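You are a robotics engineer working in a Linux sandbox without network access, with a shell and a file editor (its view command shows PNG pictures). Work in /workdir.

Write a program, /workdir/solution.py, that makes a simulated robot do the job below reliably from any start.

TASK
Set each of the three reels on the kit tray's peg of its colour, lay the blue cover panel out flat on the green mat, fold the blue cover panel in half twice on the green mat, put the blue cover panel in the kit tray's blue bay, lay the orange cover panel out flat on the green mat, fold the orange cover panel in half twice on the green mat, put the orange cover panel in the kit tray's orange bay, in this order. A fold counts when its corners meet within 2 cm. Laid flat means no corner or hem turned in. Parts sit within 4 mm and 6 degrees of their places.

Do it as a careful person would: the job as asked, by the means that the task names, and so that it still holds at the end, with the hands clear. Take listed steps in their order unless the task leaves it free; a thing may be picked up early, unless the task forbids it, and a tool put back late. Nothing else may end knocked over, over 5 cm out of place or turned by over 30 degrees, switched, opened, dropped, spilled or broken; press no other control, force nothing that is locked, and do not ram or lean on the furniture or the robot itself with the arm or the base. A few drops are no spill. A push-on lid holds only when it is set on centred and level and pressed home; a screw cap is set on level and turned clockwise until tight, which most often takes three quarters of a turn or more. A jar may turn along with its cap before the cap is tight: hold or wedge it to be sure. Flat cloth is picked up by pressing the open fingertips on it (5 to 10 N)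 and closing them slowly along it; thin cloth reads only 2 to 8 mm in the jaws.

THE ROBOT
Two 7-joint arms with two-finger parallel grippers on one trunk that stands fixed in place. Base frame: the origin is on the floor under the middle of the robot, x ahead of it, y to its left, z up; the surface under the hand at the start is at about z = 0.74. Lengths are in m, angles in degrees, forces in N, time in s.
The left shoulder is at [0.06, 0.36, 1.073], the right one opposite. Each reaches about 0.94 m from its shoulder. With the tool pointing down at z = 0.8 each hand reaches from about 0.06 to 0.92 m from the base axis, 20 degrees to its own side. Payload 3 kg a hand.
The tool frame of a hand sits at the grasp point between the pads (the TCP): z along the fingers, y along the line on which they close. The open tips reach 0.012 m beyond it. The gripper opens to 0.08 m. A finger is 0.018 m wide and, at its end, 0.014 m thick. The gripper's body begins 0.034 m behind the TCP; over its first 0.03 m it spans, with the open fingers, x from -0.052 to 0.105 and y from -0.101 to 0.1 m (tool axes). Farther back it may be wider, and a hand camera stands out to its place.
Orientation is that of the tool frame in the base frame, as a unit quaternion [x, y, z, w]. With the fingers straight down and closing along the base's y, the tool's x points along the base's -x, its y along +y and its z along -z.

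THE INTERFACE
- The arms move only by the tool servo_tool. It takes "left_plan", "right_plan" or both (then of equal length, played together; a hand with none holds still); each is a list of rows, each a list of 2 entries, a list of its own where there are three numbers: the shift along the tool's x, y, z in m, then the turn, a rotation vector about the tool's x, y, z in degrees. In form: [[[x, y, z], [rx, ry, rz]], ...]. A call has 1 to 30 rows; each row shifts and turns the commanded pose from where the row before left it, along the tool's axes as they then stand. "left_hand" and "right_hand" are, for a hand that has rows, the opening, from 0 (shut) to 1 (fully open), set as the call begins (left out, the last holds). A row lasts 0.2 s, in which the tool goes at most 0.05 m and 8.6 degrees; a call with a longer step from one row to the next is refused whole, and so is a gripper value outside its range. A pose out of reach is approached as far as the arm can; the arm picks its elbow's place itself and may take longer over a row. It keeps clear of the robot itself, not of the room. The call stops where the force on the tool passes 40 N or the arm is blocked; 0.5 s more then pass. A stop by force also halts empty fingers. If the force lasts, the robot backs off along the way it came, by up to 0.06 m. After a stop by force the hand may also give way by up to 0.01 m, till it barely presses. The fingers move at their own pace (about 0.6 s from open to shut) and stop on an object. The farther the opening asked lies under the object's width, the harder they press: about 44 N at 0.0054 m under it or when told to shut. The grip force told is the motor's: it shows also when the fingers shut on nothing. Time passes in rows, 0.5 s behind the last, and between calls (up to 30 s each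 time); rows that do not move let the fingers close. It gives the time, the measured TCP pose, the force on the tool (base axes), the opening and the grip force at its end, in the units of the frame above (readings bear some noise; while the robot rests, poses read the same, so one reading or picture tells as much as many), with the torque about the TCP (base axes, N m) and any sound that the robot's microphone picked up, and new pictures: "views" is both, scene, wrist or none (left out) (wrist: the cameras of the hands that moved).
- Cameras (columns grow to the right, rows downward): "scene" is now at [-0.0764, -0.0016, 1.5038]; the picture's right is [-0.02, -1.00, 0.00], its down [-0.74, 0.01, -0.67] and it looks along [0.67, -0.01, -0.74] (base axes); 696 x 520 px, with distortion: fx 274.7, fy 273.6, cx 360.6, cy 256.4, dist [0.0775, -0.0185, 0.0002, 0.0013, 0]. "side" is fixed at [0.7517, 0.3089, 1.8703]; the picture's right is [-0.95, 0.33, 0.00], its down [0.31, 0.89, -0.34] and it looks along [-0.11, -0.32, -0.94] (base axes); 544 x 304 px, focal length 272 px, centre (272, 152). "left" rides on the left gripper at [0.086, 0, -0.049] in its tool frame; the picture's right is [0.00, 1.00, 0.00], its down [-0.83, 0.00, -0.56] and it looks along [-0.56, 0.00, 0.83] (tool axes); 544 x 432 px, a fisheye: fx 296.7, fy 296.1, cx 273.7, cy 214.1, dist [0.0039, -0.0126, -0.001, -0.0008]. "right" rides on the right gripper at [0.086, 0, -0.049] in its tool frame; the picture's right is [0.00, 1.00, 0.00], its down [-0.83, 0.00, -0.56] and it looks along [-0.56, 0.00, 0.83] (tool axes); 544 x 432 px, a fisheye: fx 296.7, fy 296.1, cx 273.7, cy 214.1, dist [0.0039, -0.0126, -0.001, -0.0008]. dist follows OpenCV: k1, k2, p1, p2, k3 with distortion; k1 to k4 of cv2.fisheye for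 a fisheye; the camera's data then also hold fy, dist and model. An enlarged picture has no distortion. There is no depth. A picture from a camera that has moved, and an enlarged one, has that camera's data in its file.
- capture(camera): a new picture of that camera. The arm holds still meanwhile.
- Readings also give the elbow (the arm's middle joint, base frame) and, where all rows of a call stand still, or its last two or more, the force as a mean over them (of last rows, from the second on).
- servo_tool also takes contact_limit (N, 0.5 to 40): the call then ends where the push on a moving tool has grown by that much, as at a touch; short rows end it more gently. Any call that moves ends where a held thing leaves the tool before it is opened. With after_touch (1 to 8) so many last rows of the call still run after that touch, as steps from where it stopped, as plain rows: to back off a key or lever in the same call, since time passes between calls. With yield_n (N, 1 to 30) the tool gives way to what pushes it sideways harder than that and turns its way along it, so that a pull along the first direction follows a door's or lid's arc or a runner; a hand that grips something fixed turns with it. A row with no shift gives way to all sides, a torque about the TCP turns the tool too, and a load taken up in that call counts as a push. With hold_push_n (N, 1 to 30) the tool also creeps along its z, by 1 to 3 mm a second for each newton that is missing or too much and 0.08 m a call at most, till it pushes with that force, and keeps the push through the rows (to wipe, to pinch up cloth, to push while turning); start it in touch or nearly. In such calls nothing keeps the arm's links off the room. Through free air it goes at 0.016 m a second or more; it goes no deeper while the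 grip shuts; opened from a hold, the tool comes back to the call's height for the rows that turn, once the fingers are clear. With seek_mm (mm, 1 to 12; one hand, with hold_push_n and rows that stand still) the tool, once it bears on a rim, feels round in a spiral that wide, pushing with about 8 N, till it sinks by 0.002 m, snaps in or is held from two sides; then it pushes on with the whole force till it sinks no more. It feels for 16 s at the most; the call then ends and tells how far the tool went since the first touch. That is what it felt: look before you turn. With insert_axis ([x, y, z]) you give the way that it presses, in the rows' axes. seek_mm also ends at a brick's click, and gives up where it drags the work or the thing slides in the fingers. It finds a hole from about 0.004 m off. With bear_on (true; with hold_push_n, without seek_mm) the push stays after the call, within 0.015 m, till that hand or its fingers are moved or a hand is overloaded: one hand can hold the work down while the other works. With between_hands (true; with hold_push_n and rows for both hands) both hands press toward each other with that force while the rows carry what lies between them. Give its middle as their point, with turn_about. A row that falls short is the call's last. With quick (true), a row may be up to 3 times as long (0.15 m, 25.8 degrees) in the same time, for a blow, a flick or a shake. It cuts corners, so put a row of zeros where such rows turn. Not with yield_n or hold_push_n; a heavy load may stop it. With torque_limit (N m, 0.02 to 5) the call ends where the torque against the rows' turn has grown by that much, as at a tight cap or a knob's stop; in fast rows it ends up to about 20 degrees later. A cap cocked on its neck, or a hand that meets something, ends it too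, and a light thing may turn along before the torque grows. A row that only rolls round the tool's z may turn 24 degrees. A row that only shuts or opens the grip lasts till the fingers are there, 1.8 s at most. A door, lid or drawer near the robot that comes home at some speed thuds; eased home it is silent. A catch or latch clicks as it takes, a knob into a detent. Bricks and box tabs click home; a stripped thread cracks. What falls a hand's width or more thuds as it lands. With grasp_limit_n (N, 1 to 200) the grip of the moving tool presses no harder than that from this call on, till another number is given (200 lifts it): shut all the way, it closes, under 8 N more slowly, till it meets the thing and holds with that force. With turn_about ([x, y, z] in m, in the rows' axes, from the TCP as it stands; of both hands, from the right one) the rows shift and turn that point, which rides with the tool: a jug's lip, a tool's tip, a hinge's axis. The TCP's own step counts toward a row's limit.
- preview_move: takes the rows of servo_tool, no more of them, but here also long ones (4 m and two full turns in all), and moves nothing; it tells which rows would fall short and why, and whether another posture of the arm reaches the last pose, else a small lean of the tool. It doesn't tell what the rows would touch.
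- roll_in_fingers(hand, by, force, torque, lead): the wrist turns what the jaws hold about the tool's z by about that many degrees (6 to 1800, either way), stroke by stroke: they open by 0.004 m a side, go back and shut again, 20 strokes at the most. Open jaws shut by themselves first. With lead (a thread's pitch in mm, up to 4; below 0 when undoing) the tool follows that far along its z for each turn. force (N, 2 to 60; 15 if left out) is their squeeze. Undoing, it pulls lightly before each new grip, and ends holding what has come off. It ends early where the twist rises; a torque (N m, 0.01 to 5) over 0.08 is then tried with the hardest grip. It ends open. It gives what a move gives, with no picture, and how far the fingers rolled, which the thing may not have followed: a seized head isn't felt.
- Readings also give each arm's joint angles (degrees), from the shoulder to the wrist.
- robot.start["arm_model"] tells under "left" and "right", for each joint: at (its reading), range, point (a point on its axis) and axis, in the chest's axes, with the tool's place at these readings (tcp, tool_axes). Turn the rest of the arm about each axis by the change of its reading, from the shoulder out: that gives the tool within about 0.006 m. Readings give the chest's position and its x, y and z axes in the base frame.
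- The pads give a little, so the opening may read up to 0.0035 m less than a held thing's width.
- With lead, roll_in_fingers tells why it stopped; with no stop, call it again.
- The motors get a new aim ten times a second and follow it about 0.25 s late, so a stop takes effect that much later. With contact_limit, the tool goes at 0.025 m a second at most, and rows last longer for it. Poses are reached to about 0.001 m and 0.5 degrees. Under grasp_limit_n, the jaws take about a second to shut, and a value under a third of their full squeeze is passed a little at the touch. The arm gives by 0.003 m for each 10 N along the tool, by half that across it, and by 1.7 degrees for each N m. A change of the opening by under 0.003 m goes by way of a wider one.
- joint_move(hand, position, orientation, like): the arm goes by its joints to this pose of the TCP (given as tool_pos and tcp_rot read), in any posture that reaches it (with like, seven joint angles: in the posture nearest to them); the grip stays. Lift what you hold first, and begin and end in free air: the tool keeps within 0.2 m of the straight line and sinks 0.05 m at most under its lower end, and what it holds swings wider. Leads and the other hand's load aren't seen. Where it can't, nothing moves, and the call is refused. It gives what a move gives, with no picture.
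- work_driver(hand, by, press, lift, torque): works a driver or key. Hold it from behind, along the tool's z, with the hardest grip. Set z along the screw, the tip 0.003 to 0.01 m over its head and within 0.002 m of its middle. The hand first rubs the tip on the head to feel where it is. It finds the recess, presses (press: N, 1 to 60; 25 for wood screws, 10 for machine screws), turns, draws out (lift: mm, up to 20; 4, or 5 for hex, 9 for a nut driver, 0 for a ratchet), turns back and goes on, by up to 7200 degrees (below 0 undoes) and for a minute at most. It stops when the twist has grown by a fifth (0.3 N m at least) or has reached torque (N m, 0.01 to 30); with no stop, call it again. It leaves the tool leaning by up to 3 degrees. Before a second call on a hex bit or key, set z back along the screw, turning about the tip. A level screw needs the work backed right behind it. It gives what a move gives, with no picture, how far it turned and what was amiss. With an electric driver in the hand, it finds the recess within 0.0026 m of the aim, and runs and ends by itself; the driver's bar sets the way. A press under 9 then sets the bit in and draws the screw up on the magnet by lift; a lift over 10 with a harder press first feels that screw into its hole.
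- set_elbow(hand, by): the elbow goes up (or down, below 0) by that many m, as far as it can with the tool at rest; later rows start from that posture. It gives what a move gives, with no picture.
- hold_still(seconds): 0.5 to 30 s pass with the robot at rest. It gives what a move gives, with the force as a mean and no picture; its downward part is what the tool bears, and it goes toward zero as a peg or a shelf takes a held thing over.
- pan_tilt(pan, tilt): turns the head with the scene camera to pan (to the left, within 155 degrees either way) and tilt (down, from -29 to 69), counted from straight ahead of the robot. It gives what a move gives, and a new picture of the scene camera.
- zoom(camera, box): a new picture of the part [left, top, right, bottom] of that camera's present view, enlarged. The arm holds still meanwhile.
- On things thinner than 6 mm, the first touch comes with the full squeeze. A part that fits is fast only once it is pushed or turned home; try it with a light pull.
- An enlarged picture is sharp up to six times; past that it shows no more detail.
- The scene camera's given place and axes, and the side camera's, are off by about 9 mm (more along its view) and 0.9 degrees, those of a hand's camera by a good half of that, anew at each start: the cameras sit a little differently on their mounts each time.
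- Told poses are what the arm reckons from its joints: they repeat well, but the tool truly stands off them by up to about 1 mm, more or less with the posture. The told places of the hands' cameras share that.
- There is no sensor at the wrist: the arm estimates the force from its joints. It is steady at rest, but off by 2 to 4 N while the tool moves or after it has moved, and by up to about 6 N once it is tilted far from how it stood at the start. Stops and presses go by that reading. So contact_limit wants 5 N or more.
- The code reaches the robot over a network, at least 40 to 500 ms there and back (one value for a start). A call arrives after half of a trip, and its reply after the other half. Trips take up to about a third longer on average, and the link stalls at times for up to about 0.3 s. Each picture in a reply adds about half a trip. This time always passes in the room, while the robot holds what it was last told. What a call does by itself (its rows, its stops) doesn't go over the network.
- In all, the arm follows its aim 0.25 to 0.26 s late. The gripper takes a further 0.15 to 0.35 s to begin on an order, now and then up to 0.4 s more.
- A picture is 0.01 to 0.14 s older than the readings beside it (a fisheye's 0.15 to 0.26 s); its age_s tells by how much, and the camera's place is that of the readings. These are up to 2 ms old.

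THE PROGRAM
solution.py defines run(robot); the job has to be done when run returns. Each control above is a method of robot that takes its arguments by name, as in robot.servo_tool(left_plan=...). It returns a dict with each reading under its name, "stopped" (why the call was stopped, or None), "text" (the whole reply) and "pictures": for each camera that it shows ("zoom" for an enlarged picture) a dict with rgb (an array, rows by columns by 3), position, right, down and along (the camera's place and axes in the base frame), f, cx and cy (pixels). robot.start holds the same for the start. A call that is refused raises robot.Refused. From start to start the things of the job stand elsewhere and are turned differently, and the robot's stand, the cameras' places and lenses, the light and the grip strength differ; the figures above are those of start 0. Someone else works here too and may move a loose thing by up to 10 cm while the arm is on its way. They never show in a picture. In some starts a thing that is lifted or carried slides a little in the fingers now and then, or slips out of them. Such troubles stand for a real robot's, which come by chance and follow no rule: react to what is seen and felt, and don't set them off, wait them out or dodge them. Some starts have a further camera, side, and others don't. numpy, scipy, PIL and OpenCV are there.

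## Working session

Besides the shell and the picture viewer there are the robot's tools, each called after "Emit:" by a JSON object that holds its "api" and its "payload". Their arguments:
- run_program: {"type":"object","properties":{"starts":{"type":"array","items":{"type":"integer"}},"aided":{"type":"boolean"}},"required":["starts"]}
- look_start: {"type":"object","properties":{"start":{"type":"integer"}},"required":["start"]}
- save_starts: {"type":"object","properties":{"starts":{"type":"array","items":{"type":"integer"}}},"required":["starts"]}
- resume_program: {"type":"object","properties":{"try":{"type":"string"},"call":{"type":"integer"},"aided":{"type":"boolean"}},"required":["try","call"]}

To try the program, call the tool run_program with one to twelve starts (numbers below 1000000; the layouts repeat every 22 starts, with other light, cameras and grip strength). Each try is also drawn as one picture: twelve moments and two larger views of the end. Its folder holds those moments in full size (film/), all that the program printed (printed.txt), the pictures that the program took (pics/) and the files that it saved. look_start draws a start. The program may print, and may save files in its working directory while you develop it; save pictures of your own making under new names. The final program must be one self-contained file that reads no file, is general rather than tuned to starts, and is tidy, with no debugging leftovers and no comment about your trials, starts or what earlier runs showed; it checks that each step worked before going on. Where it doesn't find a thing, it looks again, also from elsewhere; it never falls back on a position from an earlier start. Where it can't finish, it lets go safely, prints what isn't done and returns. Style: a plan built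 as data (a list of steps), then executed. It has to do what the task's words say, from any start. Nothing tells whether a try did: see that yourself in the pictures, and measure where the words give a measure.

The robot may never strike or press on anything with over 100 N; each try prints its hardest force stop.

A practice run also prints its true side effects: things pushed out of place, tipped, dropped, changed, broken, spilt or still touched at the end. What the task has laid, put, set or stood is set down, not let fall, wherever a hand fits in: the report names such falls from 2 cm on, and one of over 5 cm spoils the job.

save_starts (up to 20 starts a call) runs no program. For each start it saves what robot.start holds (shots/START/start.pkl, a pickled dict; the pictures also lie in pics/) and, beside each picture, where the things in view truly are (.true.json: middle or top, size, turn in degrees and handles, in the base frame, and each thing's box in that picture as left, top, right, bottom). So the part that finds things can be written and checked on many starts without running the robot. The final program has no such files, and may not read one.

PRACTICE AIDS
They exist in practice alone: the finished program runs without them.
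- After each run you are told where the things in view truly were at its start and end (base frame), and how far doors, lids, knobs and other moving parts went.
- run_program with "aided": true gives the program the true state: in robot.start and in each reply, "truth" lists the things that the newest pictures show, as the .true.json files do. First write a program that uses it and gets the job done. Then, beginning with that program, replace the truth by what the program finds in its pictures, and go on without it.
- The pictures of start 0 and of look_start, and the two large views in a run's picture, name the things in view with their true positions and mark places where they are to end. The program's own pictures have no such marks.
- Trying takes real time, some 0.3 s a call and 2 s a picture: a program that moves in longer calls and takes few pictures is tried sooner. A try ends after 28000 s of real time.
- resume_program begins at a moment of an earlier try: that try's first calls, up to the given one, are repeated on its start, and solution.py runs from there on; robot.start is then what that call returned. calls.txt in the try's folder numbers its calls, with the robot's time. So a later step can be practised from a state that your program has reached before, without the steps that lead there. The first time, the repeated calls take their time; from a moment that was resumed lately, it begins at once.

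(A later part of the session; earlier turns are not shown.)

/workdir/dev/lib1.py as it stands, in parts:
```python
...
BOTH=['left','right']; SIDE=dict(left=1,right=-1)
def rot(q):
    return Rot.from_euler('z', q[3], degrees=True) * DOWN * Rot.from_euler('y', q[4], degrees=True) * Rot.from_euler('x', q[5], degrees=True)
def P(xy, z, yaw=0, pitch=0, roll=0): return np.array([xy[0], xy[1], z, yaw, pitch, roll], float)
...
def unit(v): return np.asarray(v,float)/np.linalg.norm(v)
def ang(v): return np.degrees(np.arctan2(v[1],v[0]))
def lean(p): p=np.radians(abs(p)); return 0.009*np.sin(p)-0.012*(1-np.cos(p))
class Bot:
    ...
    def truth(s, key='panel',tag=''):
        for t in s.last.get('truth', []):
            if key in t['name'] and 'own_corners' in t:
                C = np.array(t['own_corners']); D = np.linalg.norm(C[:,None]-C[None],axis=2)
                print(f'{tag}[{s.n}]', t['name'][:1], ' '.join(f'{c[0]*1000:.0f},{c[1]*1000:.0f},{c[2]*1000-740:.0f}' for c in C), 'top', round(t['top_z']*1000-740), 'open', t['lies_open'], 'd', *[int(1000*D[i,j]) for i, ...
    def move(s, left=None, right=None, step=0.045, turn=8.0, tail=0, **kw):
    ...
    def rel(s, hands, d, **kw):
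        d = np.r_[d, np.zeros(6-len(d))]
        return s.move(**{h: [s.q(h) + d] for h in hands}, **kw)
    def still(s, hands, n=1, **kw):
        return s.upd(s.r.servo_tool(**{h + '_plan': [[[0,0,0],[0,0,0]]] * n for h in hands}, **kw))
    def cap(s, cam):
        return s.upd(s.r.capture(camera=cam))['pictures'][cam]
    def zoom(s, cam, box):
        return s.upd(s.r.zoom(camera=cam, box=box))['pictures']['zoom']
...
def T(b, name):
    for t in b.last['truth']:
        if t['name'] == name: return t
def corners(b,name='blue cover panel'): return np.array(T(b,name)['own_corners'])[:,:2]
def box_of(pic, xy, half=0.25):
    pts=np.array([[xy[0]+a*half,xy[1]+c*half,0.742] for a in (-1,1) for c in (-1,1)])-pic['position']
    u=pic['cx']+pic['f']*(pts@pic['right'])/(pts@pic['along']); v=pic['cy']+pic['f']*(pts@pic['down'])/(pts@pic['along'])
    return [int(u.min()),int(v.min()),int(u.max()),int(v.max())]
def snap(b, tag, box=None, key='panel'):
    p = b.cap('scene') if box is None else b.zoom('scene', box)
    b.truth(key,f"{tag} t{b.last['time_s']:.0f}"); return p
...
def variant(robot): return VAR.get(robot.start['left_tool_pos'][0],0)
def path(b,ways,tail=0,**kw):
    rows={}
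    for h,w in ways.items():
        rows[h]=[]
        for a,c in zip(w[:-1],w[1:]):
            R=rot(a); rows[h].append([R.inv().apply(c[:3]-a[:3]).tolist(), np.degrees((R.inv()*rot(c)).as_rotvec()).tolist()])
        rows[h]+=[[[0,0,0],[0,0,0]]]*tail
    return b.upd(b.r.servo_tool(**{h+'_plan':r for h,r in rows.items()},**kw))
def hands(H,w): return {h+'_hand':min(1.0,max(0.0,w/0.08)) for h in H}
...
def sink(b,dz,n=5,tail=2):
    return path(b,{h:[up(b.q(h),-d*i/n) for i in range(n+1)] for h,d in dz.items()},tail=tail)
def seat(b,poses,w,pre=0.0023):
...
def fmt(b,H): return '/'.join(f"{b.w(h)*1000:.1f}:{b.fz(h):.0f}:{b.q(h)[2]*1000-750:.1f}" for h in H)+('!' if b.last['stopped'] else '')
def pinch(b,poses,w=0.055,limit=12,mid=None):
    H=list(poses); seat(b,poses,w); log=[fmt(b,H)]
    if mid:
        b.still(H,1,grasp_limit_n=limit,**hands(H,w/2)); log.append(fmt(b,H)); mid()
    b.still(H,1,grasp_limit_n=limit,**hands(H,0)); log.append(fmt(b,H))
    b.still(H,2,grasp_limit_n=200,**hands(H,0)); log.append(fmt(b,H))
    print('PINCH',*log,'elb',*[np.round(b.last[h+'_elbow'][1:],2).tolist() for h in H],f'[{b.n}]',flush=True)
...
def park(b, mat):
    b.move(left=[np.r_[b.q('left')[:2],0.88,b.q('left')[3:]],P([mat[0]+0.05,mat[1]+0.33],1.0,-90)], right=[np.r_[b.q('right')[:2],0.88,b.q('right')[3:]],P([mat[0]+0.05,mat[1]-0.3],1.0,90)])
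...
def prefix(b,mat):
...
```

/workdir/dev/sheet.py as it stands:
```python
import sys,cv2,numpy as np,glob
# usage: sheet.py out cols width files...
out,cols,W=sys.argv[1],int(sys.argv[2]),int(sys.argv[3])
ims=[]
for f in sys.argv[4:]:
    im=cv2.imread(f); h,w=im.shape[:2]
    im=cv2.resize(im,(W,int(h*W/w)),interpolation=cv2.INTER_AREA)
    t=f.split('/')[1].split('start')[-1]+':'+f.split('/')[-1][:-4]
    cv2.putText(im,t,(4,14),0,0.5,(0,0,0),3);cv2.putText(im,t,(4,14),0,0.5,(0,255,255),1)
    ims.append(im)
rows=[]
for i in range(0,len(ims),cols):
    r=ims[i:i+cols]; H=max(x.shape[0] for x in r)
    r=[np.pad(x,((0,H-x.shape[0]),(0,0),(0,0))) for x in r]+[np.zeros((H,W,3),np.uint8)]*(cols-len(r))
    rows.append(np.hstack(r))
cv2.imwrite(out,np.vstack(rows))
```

View /workdir/dev/s.png

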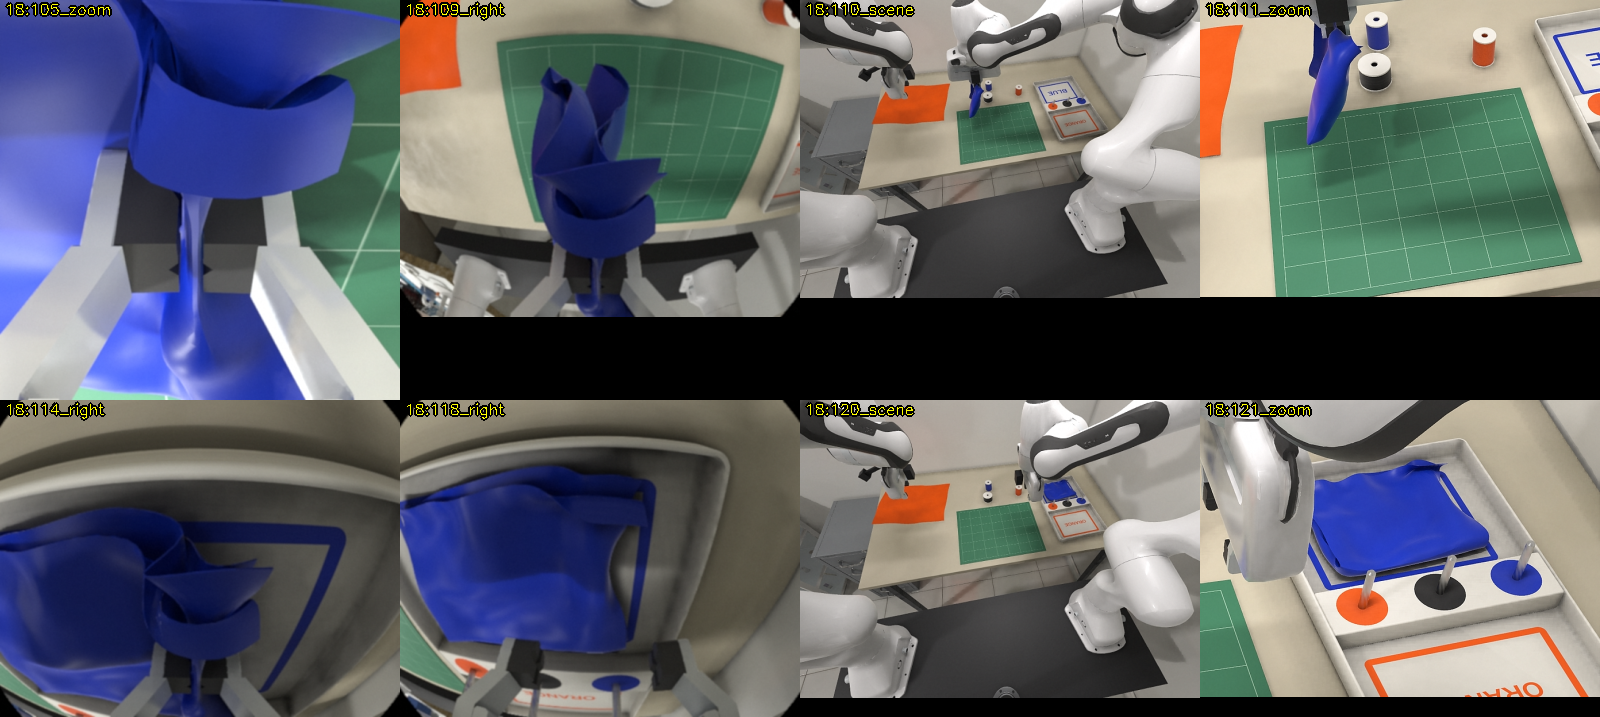

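```bash
cd /workdir; cat >> dev/lib1.py <<'E'
def letgo(b,H):
    b.still(H,1,**hands(H,0.06)); b.rel(H,[0,0,0.05],step=0.02)
def fold1(b,mat,sg=1,PT=8,shift=0.002,name='blue cover panel',cy=0.0):
    C=corners(b,name); C=C[np.argsort(C[:,0])]; N=C[:2].mean(0); F=C[2:].mean(0); e=unit(F-N); a=ang(e); n=np.array([-e[1],e[0]])
    R=F-0.006*e+sg*shift*n; L=N+0.024*e+sg*shift*n; d=np.linalg.norm(L-R)/2; z=0.7553+lean(PT)
    b.move(left=[P(L+[-0.03,0.1],0.87,a,-PT)],right=[P(R+[0.03,-0.1],0.87,a+180,-PT)])
    pinch(b,dict(left=P(L,z,a,-PT),right=P(R,z,a+180,-PT)))
    way=[(0,0.80),(0,0.915),(-0.14,0.92),(-0.10,0.885),(0.03,0.78),(0.07,0.765)]
    b.move(left=[P(mat+[-d+0.008,cy-sg*y],z,0,-PT) for y,z in way],right=[P(mat+[d+0.008,cy-sg*y],z,180,-PT) for y,z in way],step=0.025)
    letgo(b,BOTH)
    park(b,mat)
def scoop(b,G,depth=0.046,gap=0.009,roll=1.7,stage=0.009,z=0.7544,end=0.0):
    """G: hand -> (edge point, inward normal, yaw, pitch)"""
    H=list(G); w=depth+gap
    def q(h,x,r=roll):
        edge,n,yaw,pitch=G[h]; sgn=np.sign(rot(P([0,0],0,yaw)).as_matrix()[:2,1]@n)
        return P(edge+n*(depth-x/2),z+lean(pitch)+(w/2+0.007)*np.sin(np.radians(roll)),yaw,pitch,-sgn*r)
    seat(b,{h:q(h,w) for h in H},w); log=[fmt(b,H)]
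    xs=np.linspace(w,0,int(round(w/stage))+1)
    for x0,x in zip(xs[:-1],xs[1:]):
        r=path(b,{h:[q(h,x0),q(h,x)] for h in H},tail=1,**hands(H,max(x,end))); log.append(fmt(b,H))
        if r['stopped'] and x>0: sink(b,{h:0.002 for h in H},n=3)
    b.still(H,2,**hands(H,end)); log.append(fmt(b,H))
    print('SCOOP',*log,f'[{b.n}]',flush=True)
def pat(b,h,p,yaw,z,w=0.0):
    b.move(**{h:[P(p,0.80,yaw)]},**hands([h],w)); b.move(**{h:[P(p,z+0.004,yaw),P(p,z,yaw)]},step=0.008,tail=2); b.rel([h],[0,0,0.04])
E
cat > dev/e9.py <<'E'
def zig(b,mat,offs,name='blue cover panel',depth=0.046,box=None):
    C=corners(b,name); C=C[np.argsort(C[:,0])]; A=C[:2].mean(0); B=C[2:].mean(0); u=unit(B-A); a=ang(u); n=np.array([-u[1],u[0]])
    H=list(offs); yaw=dict(left=-90,right=90); pt=-10 if len(H)==2 else 0
    G={h:(A-n*o+u*0.007,u,a+yaw[h],pt) for h,o in offs.items()}
    b.move(**{h:[P(G[h][0]+[0,0.03*SIDE[h]],0.86,a+yaw[h],pt)] for h in H})
    scoop(b,G,depth=depth); b.zoom('left',[130,150,414,432]); b.truth(name,'scooped')
    xe=mat[0]-0.08; y0=mat[1]+0.08
    go=lambda way,o=np.array([xe,y0]),a=0: b.move(**{h:[P(o+Rot.from_euler('z',a,degrees=True).apply([x,-offs[h],0])[:2],0.754+z,a+yaw[h],pt) for x,z in way] for h in H},step=0.025)
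    go([(0.01,0.06),(-0.03,0.2),(-0.06,0.26)]); b.cap('scene'); b.truth(name,'hang')
    go([(-0.02,0.215),(0.07,0.17),(0.19,0.075)]); b.cap('left'); b.truth(name,'flipped')
    C=np.array(T(b,name)['own_corners']); K=C[np.argsort(C[:,2])[:2],:2].mean(0)
    go([(0.14,0.10),(0.095,0.07),(0.06,0.025),(depth+0.007,0.012)],K); b.cap('left'); b.truth(name,'held')
    b.rel(H,[-0.028,0,0],step=0.01,**hands(H,0.06)); b.rel(H,[0,0,0.06]); b.cap('left'); b.truth(name,'free')
    park(b,mat); snap(b,'fold2',box,name)
    for o in offs.values(): pat(b,'left',K+[0.03,-o],-90,0.756)
    park(b,mat); snap(b,'patted',box,name)
def run(robot):
    V=variant(robot); print('variant',V)
    b = Bot(robot); mat=np.array(T(b,'green mat')['top'][:2]); BOX=box_of(robot.start['pictures']['scene'],mat,0.2)
    prefix(b,mat)
    b.cap('scene')
    fold1(b,mat)
    snap(b,'fold1',BOX,'blue cover')
    zig(b,mat,[dict(left=0.082),dict(left=0.082),dict(left=0.06),dict(left=0.06),dict(left=0.02,right=0.152),dict(left=0.02,right=0.152)][V],box=BOX)
E
cat dev/lib1.py dev/e9.py > solution.py
```

```text
(no output)
```

Emit:
{"api": "run_program", "payload": {"starts": [18,40,62,84,106,128], "aided": true}}

```text
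start 18: the program ran to its end; ended at 118 s after 66 calls; force stops 0; side effects: none; picture: runs/034_start18/film.png
truly, at the start (base frame, m): kit tray middle [0.573, -0.461, 0.775], turned 93.0 degrees; orange thread reel middle [0.721, -0.237, 0.765], turned -95.0 degrees; blue thread reel middle [0.789, -0.08, 0.765], turned 156.0 degrees; elastic reel middle [0.707, -0.064, 0.757], turned -94.0 degrees; blue cover panel middle [0.401, 0.231, 0.738], its own corners [[0.272, 0.398, 0.693], [0.281, 0.058, 0.713], [0.547, 0.068, 0.742], [0.524, 0.409, 0.741]], 98% lying open; green mat top [0.49, -0.085, 0.742], turned -90.0 degrees; kit tray's blue bay top [0.688, -0.454, 0.744], turned 93.0 degrees; orange cover panel middle [0.664, 0.266, 0.741], its own corners [[0.789, 0.074, 0.74], [0.827, 0.413, 0.74], [0.548, 0.452, 0.741], [0.51, 0.113, 0.743]], 100% lying open; kit tray's orange bay top [0.458, -0.467, 0.744], turned 93.0 degrees
truly, at the end (base frame, m): kit tray middle [0.573, -0.461, 0.775], turned 93.0 degrees; orange thread reel middle [0.721, -0.237, 0.765], turned -95.0 degrees; blue thread reel middle [0.789, -0.08, 0.765], turned 156.0 degrees; elastic reel middle [0.707, -0.064, 0.757], turned -94.0 degrees; blue cover panel middle [0.462, -0.108, 0.747], its own corners [[0.384, -0.033, 0.743], [0.384, -0.049, 0.743], [0.386, -0.032, 0.743], [0.396, -0.034, 0.742]], 27% lying open; green mat top [0.49, -0.085, 0.742], turned -90.0 degrees; kit tray's blue bay top [0.688, -0.454, 0.744], turned 93.0 degrees; orange cover panel middle [0.753, 0.326, 0.74], its own corners [[0.876, 0.133, 0.74], [0.916, 0.473, 0.74], [0.636, 0.512, 0.741], [0.599, 0.173, 0.74]], 100% lying open; kit tray's orange bay top [0.458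, -0.467, 0.744], turned 93.0 degrees
truly, parts that move: top grey cabinet drawer slides from 0 (shut) to 315 (open) mm: 0 at the start, 0 to 0 on the way, 0 at the end; second grey cabinet drawer slides from 0 (shut) to 315 (open) mm: 0 at the start, 0 to 0 on the way, 0 at the end
variant 0
PINCH 55.1:9:6.9/54.8:6:6.7 1.9:8:6.9/1.9:6:6.7 1.6:8:6.9/1.9:6:6.7 elb [0.07, 1.17] [-0.29, 1.23] [33]
fold1 t74[38] b 345,3,3 353,-2,3 634,-1,2 627,-2,4 top 15 open 0.52 d 9 281 7 282 289 274
SCOOP 55.6:6:5.7 45.6:7:5.7 39.7:10:5.7 25.7:10:5.6 17.0:8:5.6 9.2:8:5.8 2.4:9:6.1 2.4:9:6.1 [49]
scooped[50] b 363,-9,16 364,-15,6 634,-1,2 625,-1,4 top 32 open 0.47 d 11 270 9 262 271 261
hang[52] b 318,-9,257 316,-18,246 327,-33,14 337,-40,20 top 286 open 0.09 d 14 232 13 239 244 228
flipped[54] b 568,-9,75 562,-19,66 384,-32,2 394,-35,2 top 105 open 0.39 d 14 189 10 190 199 180
held[56] b 400,-45,19 395,-57,11 386,-32,2 396,-34,2 top 38 open 0.26 d 15 28 10 20 25 24
free[59] b 376,-42,2 380,-51,2 386,-32,2 396,-34,2 top 33 open 0.26 d 9 19 10 21 14 23
fold2 t108[61] b 376,-42,2 380,-51,2 386,-32,2 396,-34,2 top 33 open 0.26 d 9 19 10 21 14 23
patted t118[66] b 384,-33,3 384,-49,3 386,-32,3 396,-34,2 top 25 open 0.27 d 16 17 10 12 2 19

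start 40: the program ran to its end; ended at 116 s after 67 calls; force stops 0; side effects: none; picture: runs/034_start40/film.png
truly, at the start (base frame, m): kit tray middle [0.573, -0.461, 0.775], turned 93.0 degrees; orange thread reel middle [0.721, -0.237, 0.765], turned -95.0 degrees; blue thread reel middle [0.789, -0.08, 0.765], turned 156.0 degrees; elastic reel middle [0.707, -0.064, 0.757], turned -94.0 degrees; blue cover panel middle [0.401, 0.231, 0.738], its own corners [[0.272, 0.398, 0.693], [0.281, 0.058, 0.713], [0.547, 0.068, 0.742], [0.524, 0.409, 0.741]], 98% lying open; green mat top [0.49, -0.085, 0.742], turned -90.0 degrees; kit tray's blue bay top [0.688, -0.454, 0.744], turned 93.0 degrees; orange cover panel middle [0.664, 0.266, 0.741], its own corners [[0.789, 0.074, 0.74], [0.827, 0.413, 0.74], [0.548, 0.452, 0.741], [0.51, 0.113, 0.743]], 100% lying open; kit tray's orange bay top [0.458, -0.467, 0.744], turned 93.0 degrees
truly, at the end (base frame, m): kit tray middle [0.573, -0.461, 0.775], turned 93.0 degrees; orange thread reel middle [0.721, -0.237, 0.765], turned -95.0 degrees; blue thread reel middle [0.789, -0.08, 0.765], turned 156.0 degrees; elastic reel middle [0.707, -0.064, 0.757], turned -94.0 degrees; blue cover panel middle [0.462, -0.103, 0.747], its own corners [[0.379, -0.035, 0.744], [0.392, -0.044, 0.743], [0.372, -0.038, 0.746], [0.399, -0.019, 0.742]], 28% lying open; green mat top [0.49, -0.085, 0.742], turned -90.0 degrees; kit tray's blue bay top [0.688, -0.454, 0.744], turned 93.0 degrees; orange cover panel middle [0.753, 0.325, 0.74], its own corners [[0.877, 0.132, 0.74], [0.916, 0.472, 0.74], [0.637, 0.511, 0.741], [0.6, 0.171, 0.742]], 100% lying open; kit tray's orange bay top [0.458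, -0.467, 0.744], turned 93.0 degrees
truly, parts that move: top grey cabinet drawer slides from 0 (shut) to 315 (open) mm: 0 at the start, 0 to 0 on the way, 0 at the end; second grey cabinet drawer slides from 0 (shut) to 315 (open) mm: 0 at the start, 0 to 0 on the way, 0 at the end
variant 1
PINCH 55.0:6:6.7/55.0:8:6.4 1.9:7:6.6/1.9:8:6.5 1.8:7:6.6/1.8:8:6.5 elb [0.25, 1.26] [-0.28, 1.24] [34]
fold1 t76[39] b 345,2,6 353,-2,2 635,-1,2 627,-1,4 top 15 open 0.52 d 9 282 8 282 290 274
SCOOP 55.0:6:5.1 45.4:5:5.2 35.2:5:5.3 27.1:6:5.2 21.0:7:5.5 9.6:5:5.7 2.5:5:5.6 2.5:5:5.6 [50]
scooped[51] b 363,-13,13 362,-20,2 635,-1,2 622,2,4 top 31 open 0.47 d 13 273 13 259 272 260
hang[53] b 326,-10,256 322,-17,254 330,-25,3 334,-23,26 top 287 open 0.1 d 8 251 23 230 253 228
flipped[55] b 571,-9,76 569,-16,73 373,-37,9 398,-19,2 top 101 open 0.4 d 7 207 31 188 210 185
held[57] b 399,-44,15 399,-52,5 373,-38,8 399,-19,2 top 38 open 0.27 d 12 29 32 28 27 33
free[60] b 374,-42,4 392,-39,3 372,-38,4 399,-19,2 top 30 open 0.27 d 18 20 33 34 4 21
fold2 t107[62] b 374,-42,4 392,-39,3 372,-38,4 399,-19,2 top 30 open 0.27 d 18 20 33 34 4 21
patted t116[67] b 379,-35,4 392,-44,3 372,-38,6 399,-19,2 top 30 open 0.28 d 15 21 33 25 7 25

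start 62: the program ran to its end; ended at 114 s after 67 calls; force stops 0; side effects: none; picture: runs/034_start62/film.png
truly, at the start (base frame, m): kit tray middle [0.573, -0.461, 0.775], turned 93.0 degrees; orange thread reel middle [0.721, -0.237, 0.765], turned -95.0 degrees; blue thread reel middle [0.789, -0.08, 0.765], turned 156.0 degrees; elastic reel middle [0.707, -0.064, 0.757], turned -94.0 degrees; blue cover panel middle [0.401, 0.231, 0.738], its own corners [[0.272, 0.398, 0.693], [0.281, 0.058, 0.713], [0.547, 0.068, 0.742], [0.524, 0.409, 0.741]], 98% lying open; green mat top [0.49, -0.085, 0.742], turned -90.0 degrees; kit tray's blue bay top [0.688, -0.454, 0.744], turned 93.0 degrees; orange cover panel middle [0.664, 0.266, 0.741], its own corners [[0.789, 0.074, 0.74], [0.827, 0.413, 0.74], [0.548, 0.452, 0.741], [0.51, 0.113, 0.743]], 100% lying open; kit tray's orange bay top [0.458, -0.467, 0.744], turned 93.0 degrees
truly, at the end (base frame, m): kit tray middle [0.573, -0.461, 0.775], turned 93.0 degrees; orange thread reel middle [0.721, -0.237, 0.765], turned -95.0 degrees; blue thread reel middle [0.789, -0.08, 0.765], turned 156.0 degrees; elastic reel middle [0.707, -0.064, 0.757], turned -94.0 degrees; blue cover panel middle [0.461, -0.089, 0.748], its own corners [[0.386, -0.013, 0.743], [0.399, -0.024, 0.744], [0.373, -0.018, 0.744], [0.399, -0.006, 0.742]], 28% lying open; green mat top [0.49, -0.085, 0.742], turned -90.0 degrees; kit tray's blue bay top [0.688, -0.454, 0.744], turned 93.0 degrees; orange cover panel middle [0.754, 0.327, 0.74], its own corners [[0.878, 0.133, 0.74], [0.917, 0.473, 0.74], [0.638, 0.512, 0.741], [0.6, 0.174, 0.74]], 100% lying open; kit tray's orange bay top [0.458,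 -0.467, 0.744], turned 93.0 degrees
truly, parts that move: top grey cabinet drawer slides from 0 (shut) to 315 (open) mm: 0 at the start, 0 to 0 on the way, 0 at the end; second grey cabinet drawer slides from 0 (shut) to 315 (open) mm: 0 at the start, 0 to 0 on the way, 0 at the end
variant 2
PINCH 55.1:8:6.5/55.1:6:6.1 1.9:8:6.8/1.9:6:6.1 1.9:6:6.8/1.9:5:6.1 elb [0.07, 1.16] [-0.29, 1.24] [34]
fold1 t74[39] b 345,3,3 350,-6,3 632,1,2 627,0,4 top 15 open 0.52 d 10 282 5 282 287 277
SCOOP 54.7:10:5.2 46.4:10:5.5 36.5:10:5.4 25.8:9:5.4 18.2:10:5.6 10.3:11:5.9 3.4:10:5.8 3.4:11:5.8 [50]
scooped[51] b 356,-16,9 368,-22,5 632,1,2 621,4,4 top 27 open 0.48 d 14 265 11 265 276 254
hang[53] b 327,-3,267 327,-16,262 328,-13,5 333,-13,27 top 287 open 0.1 d 13 257 22 240 262 235
flipped[55] b 580,-3,83 576,-18,77 374,-18,4 399,-6,2 top 106 open 0.39 d 16 214 27 198 221 192
held[57] b 405,-21,23 413,-30,11 374,-18,3 399,-6,2 top 38 open 0.28 d 16 41 27 26 37 29
free[60] b 382,-18,3 398,-28,4 373,-18,2 399,-6,2 top 33 open 0.28 d 18 27 28 20 9 22
fold2 t106[62] b 382,-18,3 398,-28,4 373,-18,2 399,-6,2 top 33 open 0.28 d 18 27 28 20 9 22
patted t114[67] b 386,-13,3 399,-24,4 373,-18,4 399,-6,2 top 33 open 0.28 d 17 26 28 14 13 18

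start 84: the program ran to its end; ended at 120 s after 67 calls; force stops 0; side effects: none; picture: runs/034_start84/film.png
truly, at the start (base frame, m): kit tray middle [0.573, -0.461, 0.775], turned 93.0 degrees; orange thread reel middle [0.721, -0.237, 0.765], turned -95.0 degrees; blue thread reel middle [0.789, -0.08, 0.765], turned 156.0 degrees; elastic reel middle [0.707, -0.064, 0.757], turned -94.0 degrees; blue cover panel middle [0.401, 0.231, 0.738], its own corners [[0.272, 0.398, 0.693], [0.281, 0.058, 0.713], [0.547, 0.068, 0.742], [0.524, 0.409, 0.741]], 98% lying open; green mat top [0.49, -0.085, 0.742], turned -90.0 degrees; kit tray's blue bay top [0.688, -0.454, 0.744], turned 93.0 degrees; orange cover panel middle [0.664, 0.266, 0.741], its own corners [[0.789, 0.074, 0.74], [0.827, 0.413, 0.74], [0.548, 0.452, 0.741], [0.51, 0.113, 0.743]], 100% lying open; kit tray's orange bay top [0.458, -0.467, 0.744], turned 93.0 degrees
truly, at the end (base frame, m): kit tray middle [0.573, -0.461, 0.775], turned 93.0 degrees; orange thread reel middle [0.721, -0.237, 0.765], turned -95.0 degrees; blue thread reel middle [0.789, -0.08, 0.765], turned 156.0 degrees; elastic reel middle [0.707, -0.064, 0.757], turned -94.0 degrees; blue cover panel middle [0.463, -0.081, 0.749], its own corners [[0.409, 0.002, 0.743], [0.409, -0.008, 0.744], [0.377, -0.003, 0.742], [0.401, -0.001, 0.742]], 28% lying open; green mat top [0.49, -0.085, 0.742], turned -90.0 degrees; kit tray's blue bay top [0.688, -0.454, 0.744], turned 93.0 degrees; orange cover panel middle [0.753, 0.326, 0.74], its own corners [[0.876, 0.132, 0.74], [0.917, 0.472, 0.74], [0.638, 0.512, 0.741], [0.6, 0.174, 0.743]], 100% lying open; kit tray's orange bay top [0.458,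 -0.467, 0.744], turned 93.0 degrees
truly, parts that move: top grey cabinet drawer slides from 0 (shut) to 315 (open) mm: 0 at the start, 0 to 0 on the way, 0 at the end; second grey cabinet drawer slides from 0 (shut) to 315 (open) mm: 0 at the start, 0 to 0 on the way, 0 at the end
variant 3
PINCH 54.9:7:6.5/55.2:8:6.9 2.1:7:6.6/1.8:7:6.9 1.8:7:6.5/1.8:8:6.9 elb [0.07, 1.16] [-0.29, 1.24] [34]
fold1 t76[39] b 344,2,3 352,-3,2 634,-1,2 626,-1,4 top 15 open 0.52 d 9 282 8 282 290 274
SCOOP 55.5:6:5.2 45.9:5:5.2 35.7:7:5.1 27.0:6:5.3 16.5:6:5.5 11.1:7:5.6 3.3:7:5.5 3.3:7:5.5 [50]
scooped[51] b 384,-5,10 385,-10,8 633,-1,2 622,3,5 top 27 open 0.47 d 5 248 12 238 249 237
hang[53] b 351,-7,256 349,-11,256 326,-4,9 334,-3,30 top 282 open 0.1 d 4 248 22 226 248 226
flipped[55] b 599,-7,72 597,-11,72 377,-3,2 400,-1,2 top 104 open 0.38 d 4 231 23 211 232 209
held[57] b 438,-5,11 436,-8,11 377,-3,2 401,-1,2 top 49 open 0.27 d 3 59 24 38 61 36
free[60] b 403,-4,3 407,-11,4 377,-3,2 401,-1,2 top 48 open 0.27 d 8 31 24 3 26 11
fold2 t109[62] b 403,-4,3 407,-11,4 377,-3,2 401,-1,2 top 48 open 0.27 d 8 31 24 3 26 11
patted t119[67] b 409,2,3 409,-8,4 377,-3,2 401,-1,2 top 47 open 0.28 d 10 32 24 8 32 10

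start 106: the program ran to its end; ended at 159 s after 72 calls; force stops 0; side effects: none; picture: runs/034_start106/film.png
truly, at the start (base frame, m): kit tray middle [0.573, -0.461, 0.775], turned 93.0 degrees; orange thread reel middle [0.721, -0.237, 0.765], turned -95.0 degrees; blue thread reel middle [0.789, -0.08, 0.765], turned 156.0 degrees; elastic reel middle [0.707, -0.064, 0.757], turned -94.0 degrees; blue cover panel middle [0.401, 0.231, 0.738], its own corners [[0.272, 0.398, 0.693], [0.281, 0.058, 0.713], [0.547, 0.068, 0.742], [0.524, 0.409, 0.741]], 98% lying open; green mat top [0.49, -0.085, 0.742], turned -90.0 degrees; kit tray's blue bay top [0.688, -0.454, 0.744], turned 93.0 degrees; orange cover panel middle [0.664, 0.266, 0.741], its own corners [[0.789, 0.074, 0.74], [0.827, 0.413, 0.74], [0.548, 0.452, 0.741], [0.51, 0.113, 0.743]], 100% lying open; kit tray's orange bay top [0.458, -0.467, 0.744], turned 93.0 degrees
truly, at the end (base frame, m): kit tray middle [0.573, -0.461, 0.775], turned 93.0 degrees; orange thread reel middle [0.721, -0.237, 0.765], turned -95.0 degrees; blue thread reel middle [0.789, -0.08, 0.765], turned 156.0 degrees; elastic reel middle [0.707, -0.064, 0.757], turned -94.0 degrees; blue cover panel middle [0.501, -0.155, 0.748], its own corners [[0.487, -0.063, 0.744], [0.509, -0.149, 0.744], [0.355, -0.142, 0.744], [0.483, -0.01, 0.742]], 40% lying open; green mat top [0.49, -0.085, 0.742], turned -90.0 degrees; kit tray's blue bay top [0.688, -0.454, 0.744], turned 93.0 degrees; orange cover panel middle [0.754, 0.326, 0.74], its own corners [[0.878, 0.133, 0.74], [0.917, 0.473, 0.74], [0.638, 0.512, 0.741], [0.601, 0.174, 0.742]], 100% lying open; kit tray's orange bay top [0.458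, -0.467, 0.744], turned 93.0 degrees
truly, parts that move: top grey cabinet drawer slides from 0 (shut) to 315 (open) mm: 0 at the start, 0 to 0 on the way, 0 at the end; second grey cabinet drawer slides from 0 (shut) to 315 (open) mm: 0 at the start, 0 to 0 on the way, 0 at the end
variant 4
PINCH 55.0:9:6.8/55.0:8:6.6 2.0:8:6.6/2.0:7:6.5 1.7:8:6.6/1.7:7:6.6 elb [0.07, 1.17] [-0.29, 1.23] [34]
fold1 t91[39] b 345,2,3 352,-4,2 633,0,2 626,-2,8 top 16 open 0.52 d 9 281 9 281 288 274
SCOOP 55.3:8:6.9/55.3:10:6.6 48.9:4:7.2/46.5:10:6.4 27.6:5:7.0/36.7:9:6.5 30.6:6:7.0/30.0:6:6.6 16.0:4:7.0/17.9:6:6.6 10.4:7:6.8/9.5:6:6.8 8.8:13:6.7/3.0:4:7.0 8.1:4:7.1/3.0:18:6.6 [52]
scooped[53] b 403,-1,3 352,-10,2 631,-4,2 619,-3,7 top 23 open 0.47 d 51 279 13 216 228 267
hang[55] b 344,-5,260 315,-150,140 368,-112,2 369,-5,35 top 279 open 0.13 d 190 152 111 226 280 186
flipped[57] b 593,-7,76 491,-126,4 353,-130,4 407,-1,2 top 94 open 0.46 d 172 138 139 200 279 150
held[59] b 497,-64,13 508,-150,4 356,-139,3 483,-10,2 top 41 open 0.37 d 87 152 181 56 160 142
free[62] b 483,-65,9 508,-149,4 355,-140,3 483,-10,2 top 33 open 0.39 d 87 153 182 55 148 141
fold2 t140[64] b 483,-65,9 508,-149,4 355,-140,3 483,-10,2 top 33 open 0.39 d 87 153 182 55 148 141
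patted t158[72] b 487,-63,4 509,-149,4 355,-142,4 483,-10,2 top 32 open 0.4 d 88 154 183 53 153 141

start 128: the program ran to its end; ended at 135 s after 74 calls; force stops 1, the hardest at 40 N; side effects: none; picture: runs/034_start128/film.png
truly, at the start (base frame, m): kit tray middle [0.573, -0.461, 0.775], turned 93.0 degrees; orange thread reel middle [0.721, -0.237, 0.765], turned -95.0 degrees; blue thread reel middle [0.789, -0.08, 0.765], turned 156.0 degrees; elastic reel middle [0.707, -0.064, 0.757], turned -94.0 degrees; blue cover panel middle [0.401, 0.231, 0.738], its own corners [[0.272, 0.398, 0.693], [0.281, 0.058, 0.713], [0.547, 0.068, 0.742], [0.524, 0.409, 0.741]], 98% lying open; green mat top [0.49, -0.085, 0.742], turned -90.0 degrees; kit tray's blue bay top [0.688, -0.454, 0.744], turned 93.0 degrees; orange cover panel middle [0.664, 0.266, 0.741], its own corners [[0.789, 0.074, 0.74], [0.827, 0.413, 0.74], [0.548, 0.452, 0.741], [0.51, 0.113, 0.743]], 100% lying open; kit tray's orange bay top [0.458, -0.467, 0.744], turned 93.0 degrees
truly, at the end (base frame, m): kit tray middle [0.573, -0.461, 0.775], turned 93.0 degrees; orange thread reel middle [0.721, -0.237, 0.765], turned -95.0 degrees; blue thread reel middle [0.789, -0.08, 0.765], turned 156.0 degrees; elastic reel middle [0.707, -0.064, 0.757], turned -94.0 degrees; blue cover panel middle [0.467, -0.108, 0.749], its own corners [[0.41, -0.036, 0.743], [0.503, -0.115, 0.752], [0.365, -0.071, 0.742], [0.443, 0.017, 0.743]], 30% lying open; green mat top [0.49, -0.085, 0.742], turned -90.0 degrees; kit tray's blue bay top [0.688, -0.454, 0.744], turned 93.0 degrees; orange cover panel middle [0.754, 0.324, 0.74], its own corners [[0.88, 0.132, 0.74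], [0.915, 0.472, 0.74], [0.636, 0.509, 0.741], [0.603, 0.169, 0.742]], 100% lying open; kit tray's orange bay top [0.458, -0.467, 0.744], turned 93.0 degrees
truly, parts that move: top grey cabinet drawer slides from 0 (shut) to 315 (open) mm: 0 at the start, 0 to 0 on the way, 0 at the end; second grey cabinet drawer slides from 0 (shut) to 315 (open) mm: 0 at the start, 0 to 0 on the way, 0 at the end
variant 5
PINCH 55.1:9:6.6/54.9:7:6.4 2.1:8:6.5/1.8:7:6.4 1.8:8:6.5/1.8:7:6.4 elb [0.07, 1.17] [-0.28, 1.24] [33]
fold1 t74[38] b 343,1,5 352,-2,2 633,-2,5 626,-1,7 top 16 open 0.52 d 9 281 7 283 290 274
SCOOP 55.4:24:6.9/54.6:5:6.7 45.5:8:7.1/45.8:1:6.6 39.5:14:7.2/36.9:1:7.1 30.4:7:7.2/26.8:1:7.3 16.1:1:7.1/16.9:1:7.6 22.1:2:7.3/8.1:2:7.3! 2.1:2:7.7/2.6:5:6.9! 2.1:4:7.4/2.6:15:6.7 [54]
scooped[55] b 400,-6,13 354,-7,2 632,-2,4 601,18,5 top 26 open 0.48 d 47 278 36 202 232 248
hang[57] b 349,-10,269 296,-133,184 363,-47,5 369,16,56 top 280 open 0.1 d 158 209 81 215 266 209
flipped[59] b 599,-10,85 523,-96,9 365,-73,2 428,18,3 top 96 open 0.42 d 137 159 110 191 256 148
held[61] b 449,-33,21 509,-114,12 366,-76,2 443,17,3 top 39 open 0.29 d 101 148 120 53 95 146
free[64] b 414,-38,4 505,-114,12 365,-74,2 443,17,3 top 38 open 0.3 d 118 145 119 62 60 145
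fold2 t121[66] b 414,-38,4 505,-114,12 365,-74,2 443,17,3 top 38 open 0.3 d 118 145 119 62 60 145
patted t134[74] b 410,-36,3 503,-115,12 365,-71,2 443,17,3 top 38 open 0.3 d 122 145 117 62 57 145
```

```bash
cd /workdir; python3 dev/sheet.py dev/s.png 7 270 $(for s in 18 40 62 84 106 128; do ls -v runs/034_start$s/pics/*.png | tail -7; done)
```

```text
(no output)
```

View /workdir/dev/s.png

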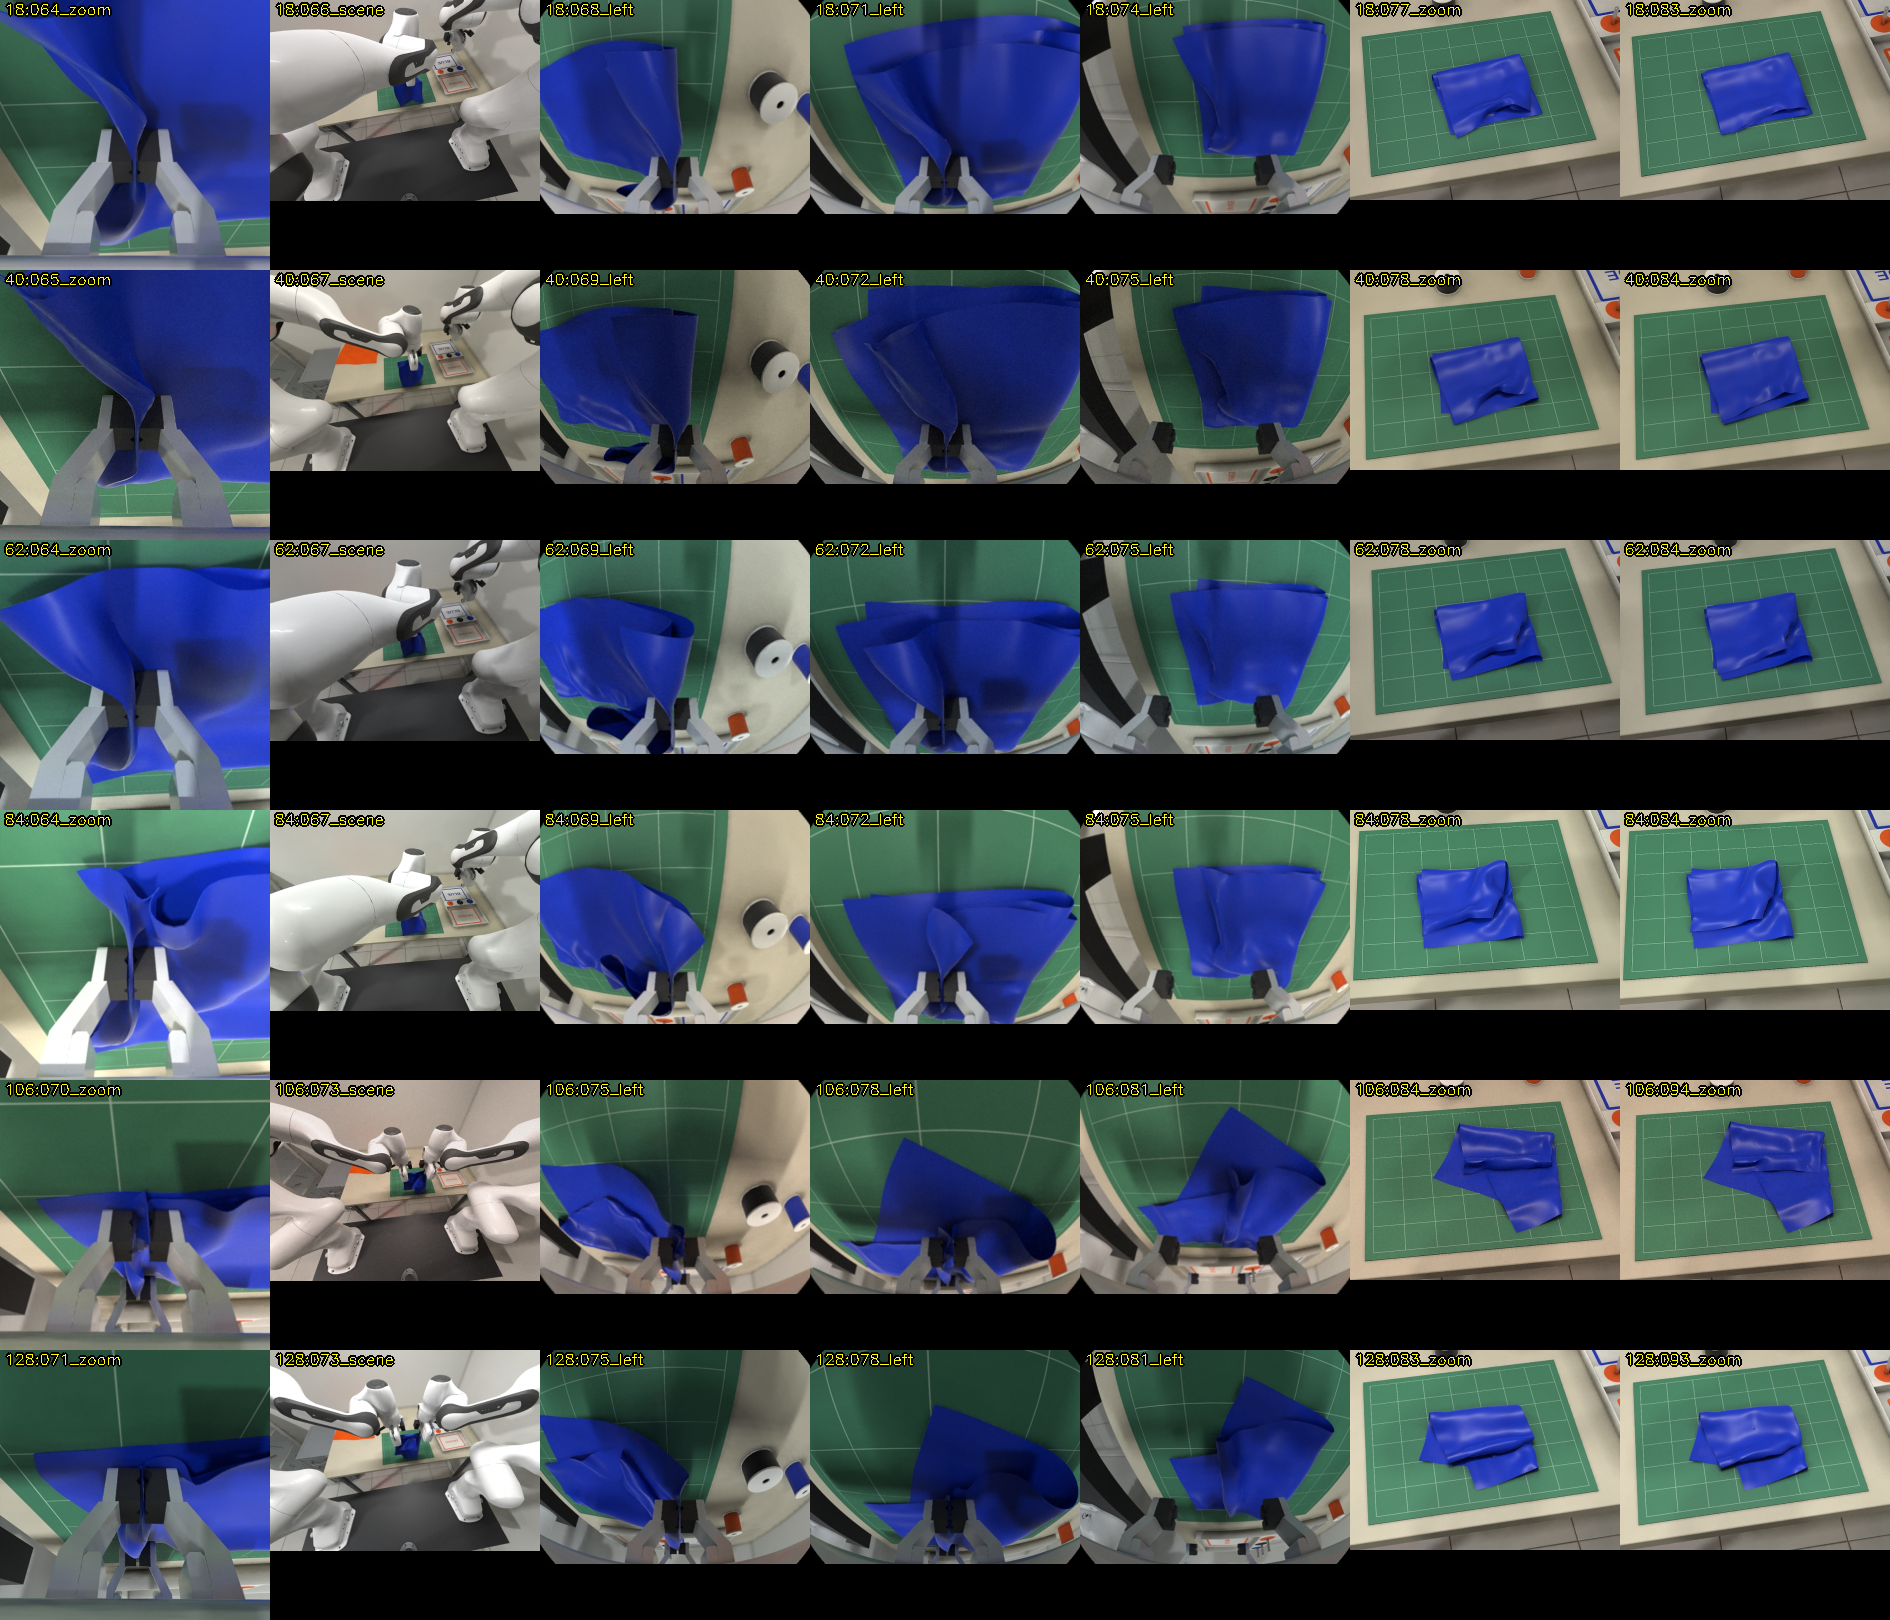

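```bash
cd /workdir
ls runs/024_start18/pics; python3 - <<'E'
import cv2,numpy as np
a=[cv2.imread(f) for f in ['runs/024_start18/pics/105_zoom.png','runs/034_start84/pics/064_zoom.png','runs/034_start62/pics/064_zoom.png']]
out=[]
for im in a:
    g=im[...,0].astype(float); g=cv2.GaussianBlur(g,(0,0),1.5); L=cv2.Laplacian(g,cv2.CV_64F,ksize=5)
    e=np.clip(128+L*8,0,255).astype(np.uint8)
    out.append(np.vstack([cv2.resize(im,(544,544)),cv2.cvtColor(cv2.resize(e,(544,544)),cv2.COLOR_GRAY2BGR)]))
cv2.imwrite('dev/s.png',np.hstack(out))
E
```

```text
086_zoom.json
086_zoom.png
088_scene.json
088_scene.png
097_zoom.json
097_zoom.png
099_zoom.json
099_zoom.png
102_zoom.json
102_zoom.png
105_zoom.json
105_zoom.png
109_right.json
109_right.png
110_scene.json
110_scene.png
111_zoom.json
111_zoom.png
114_right.json
114_right.png
118_right.json
118_right.png
120_scene.json
120_scene.png
121_zoom.json
121_zoom.png
```

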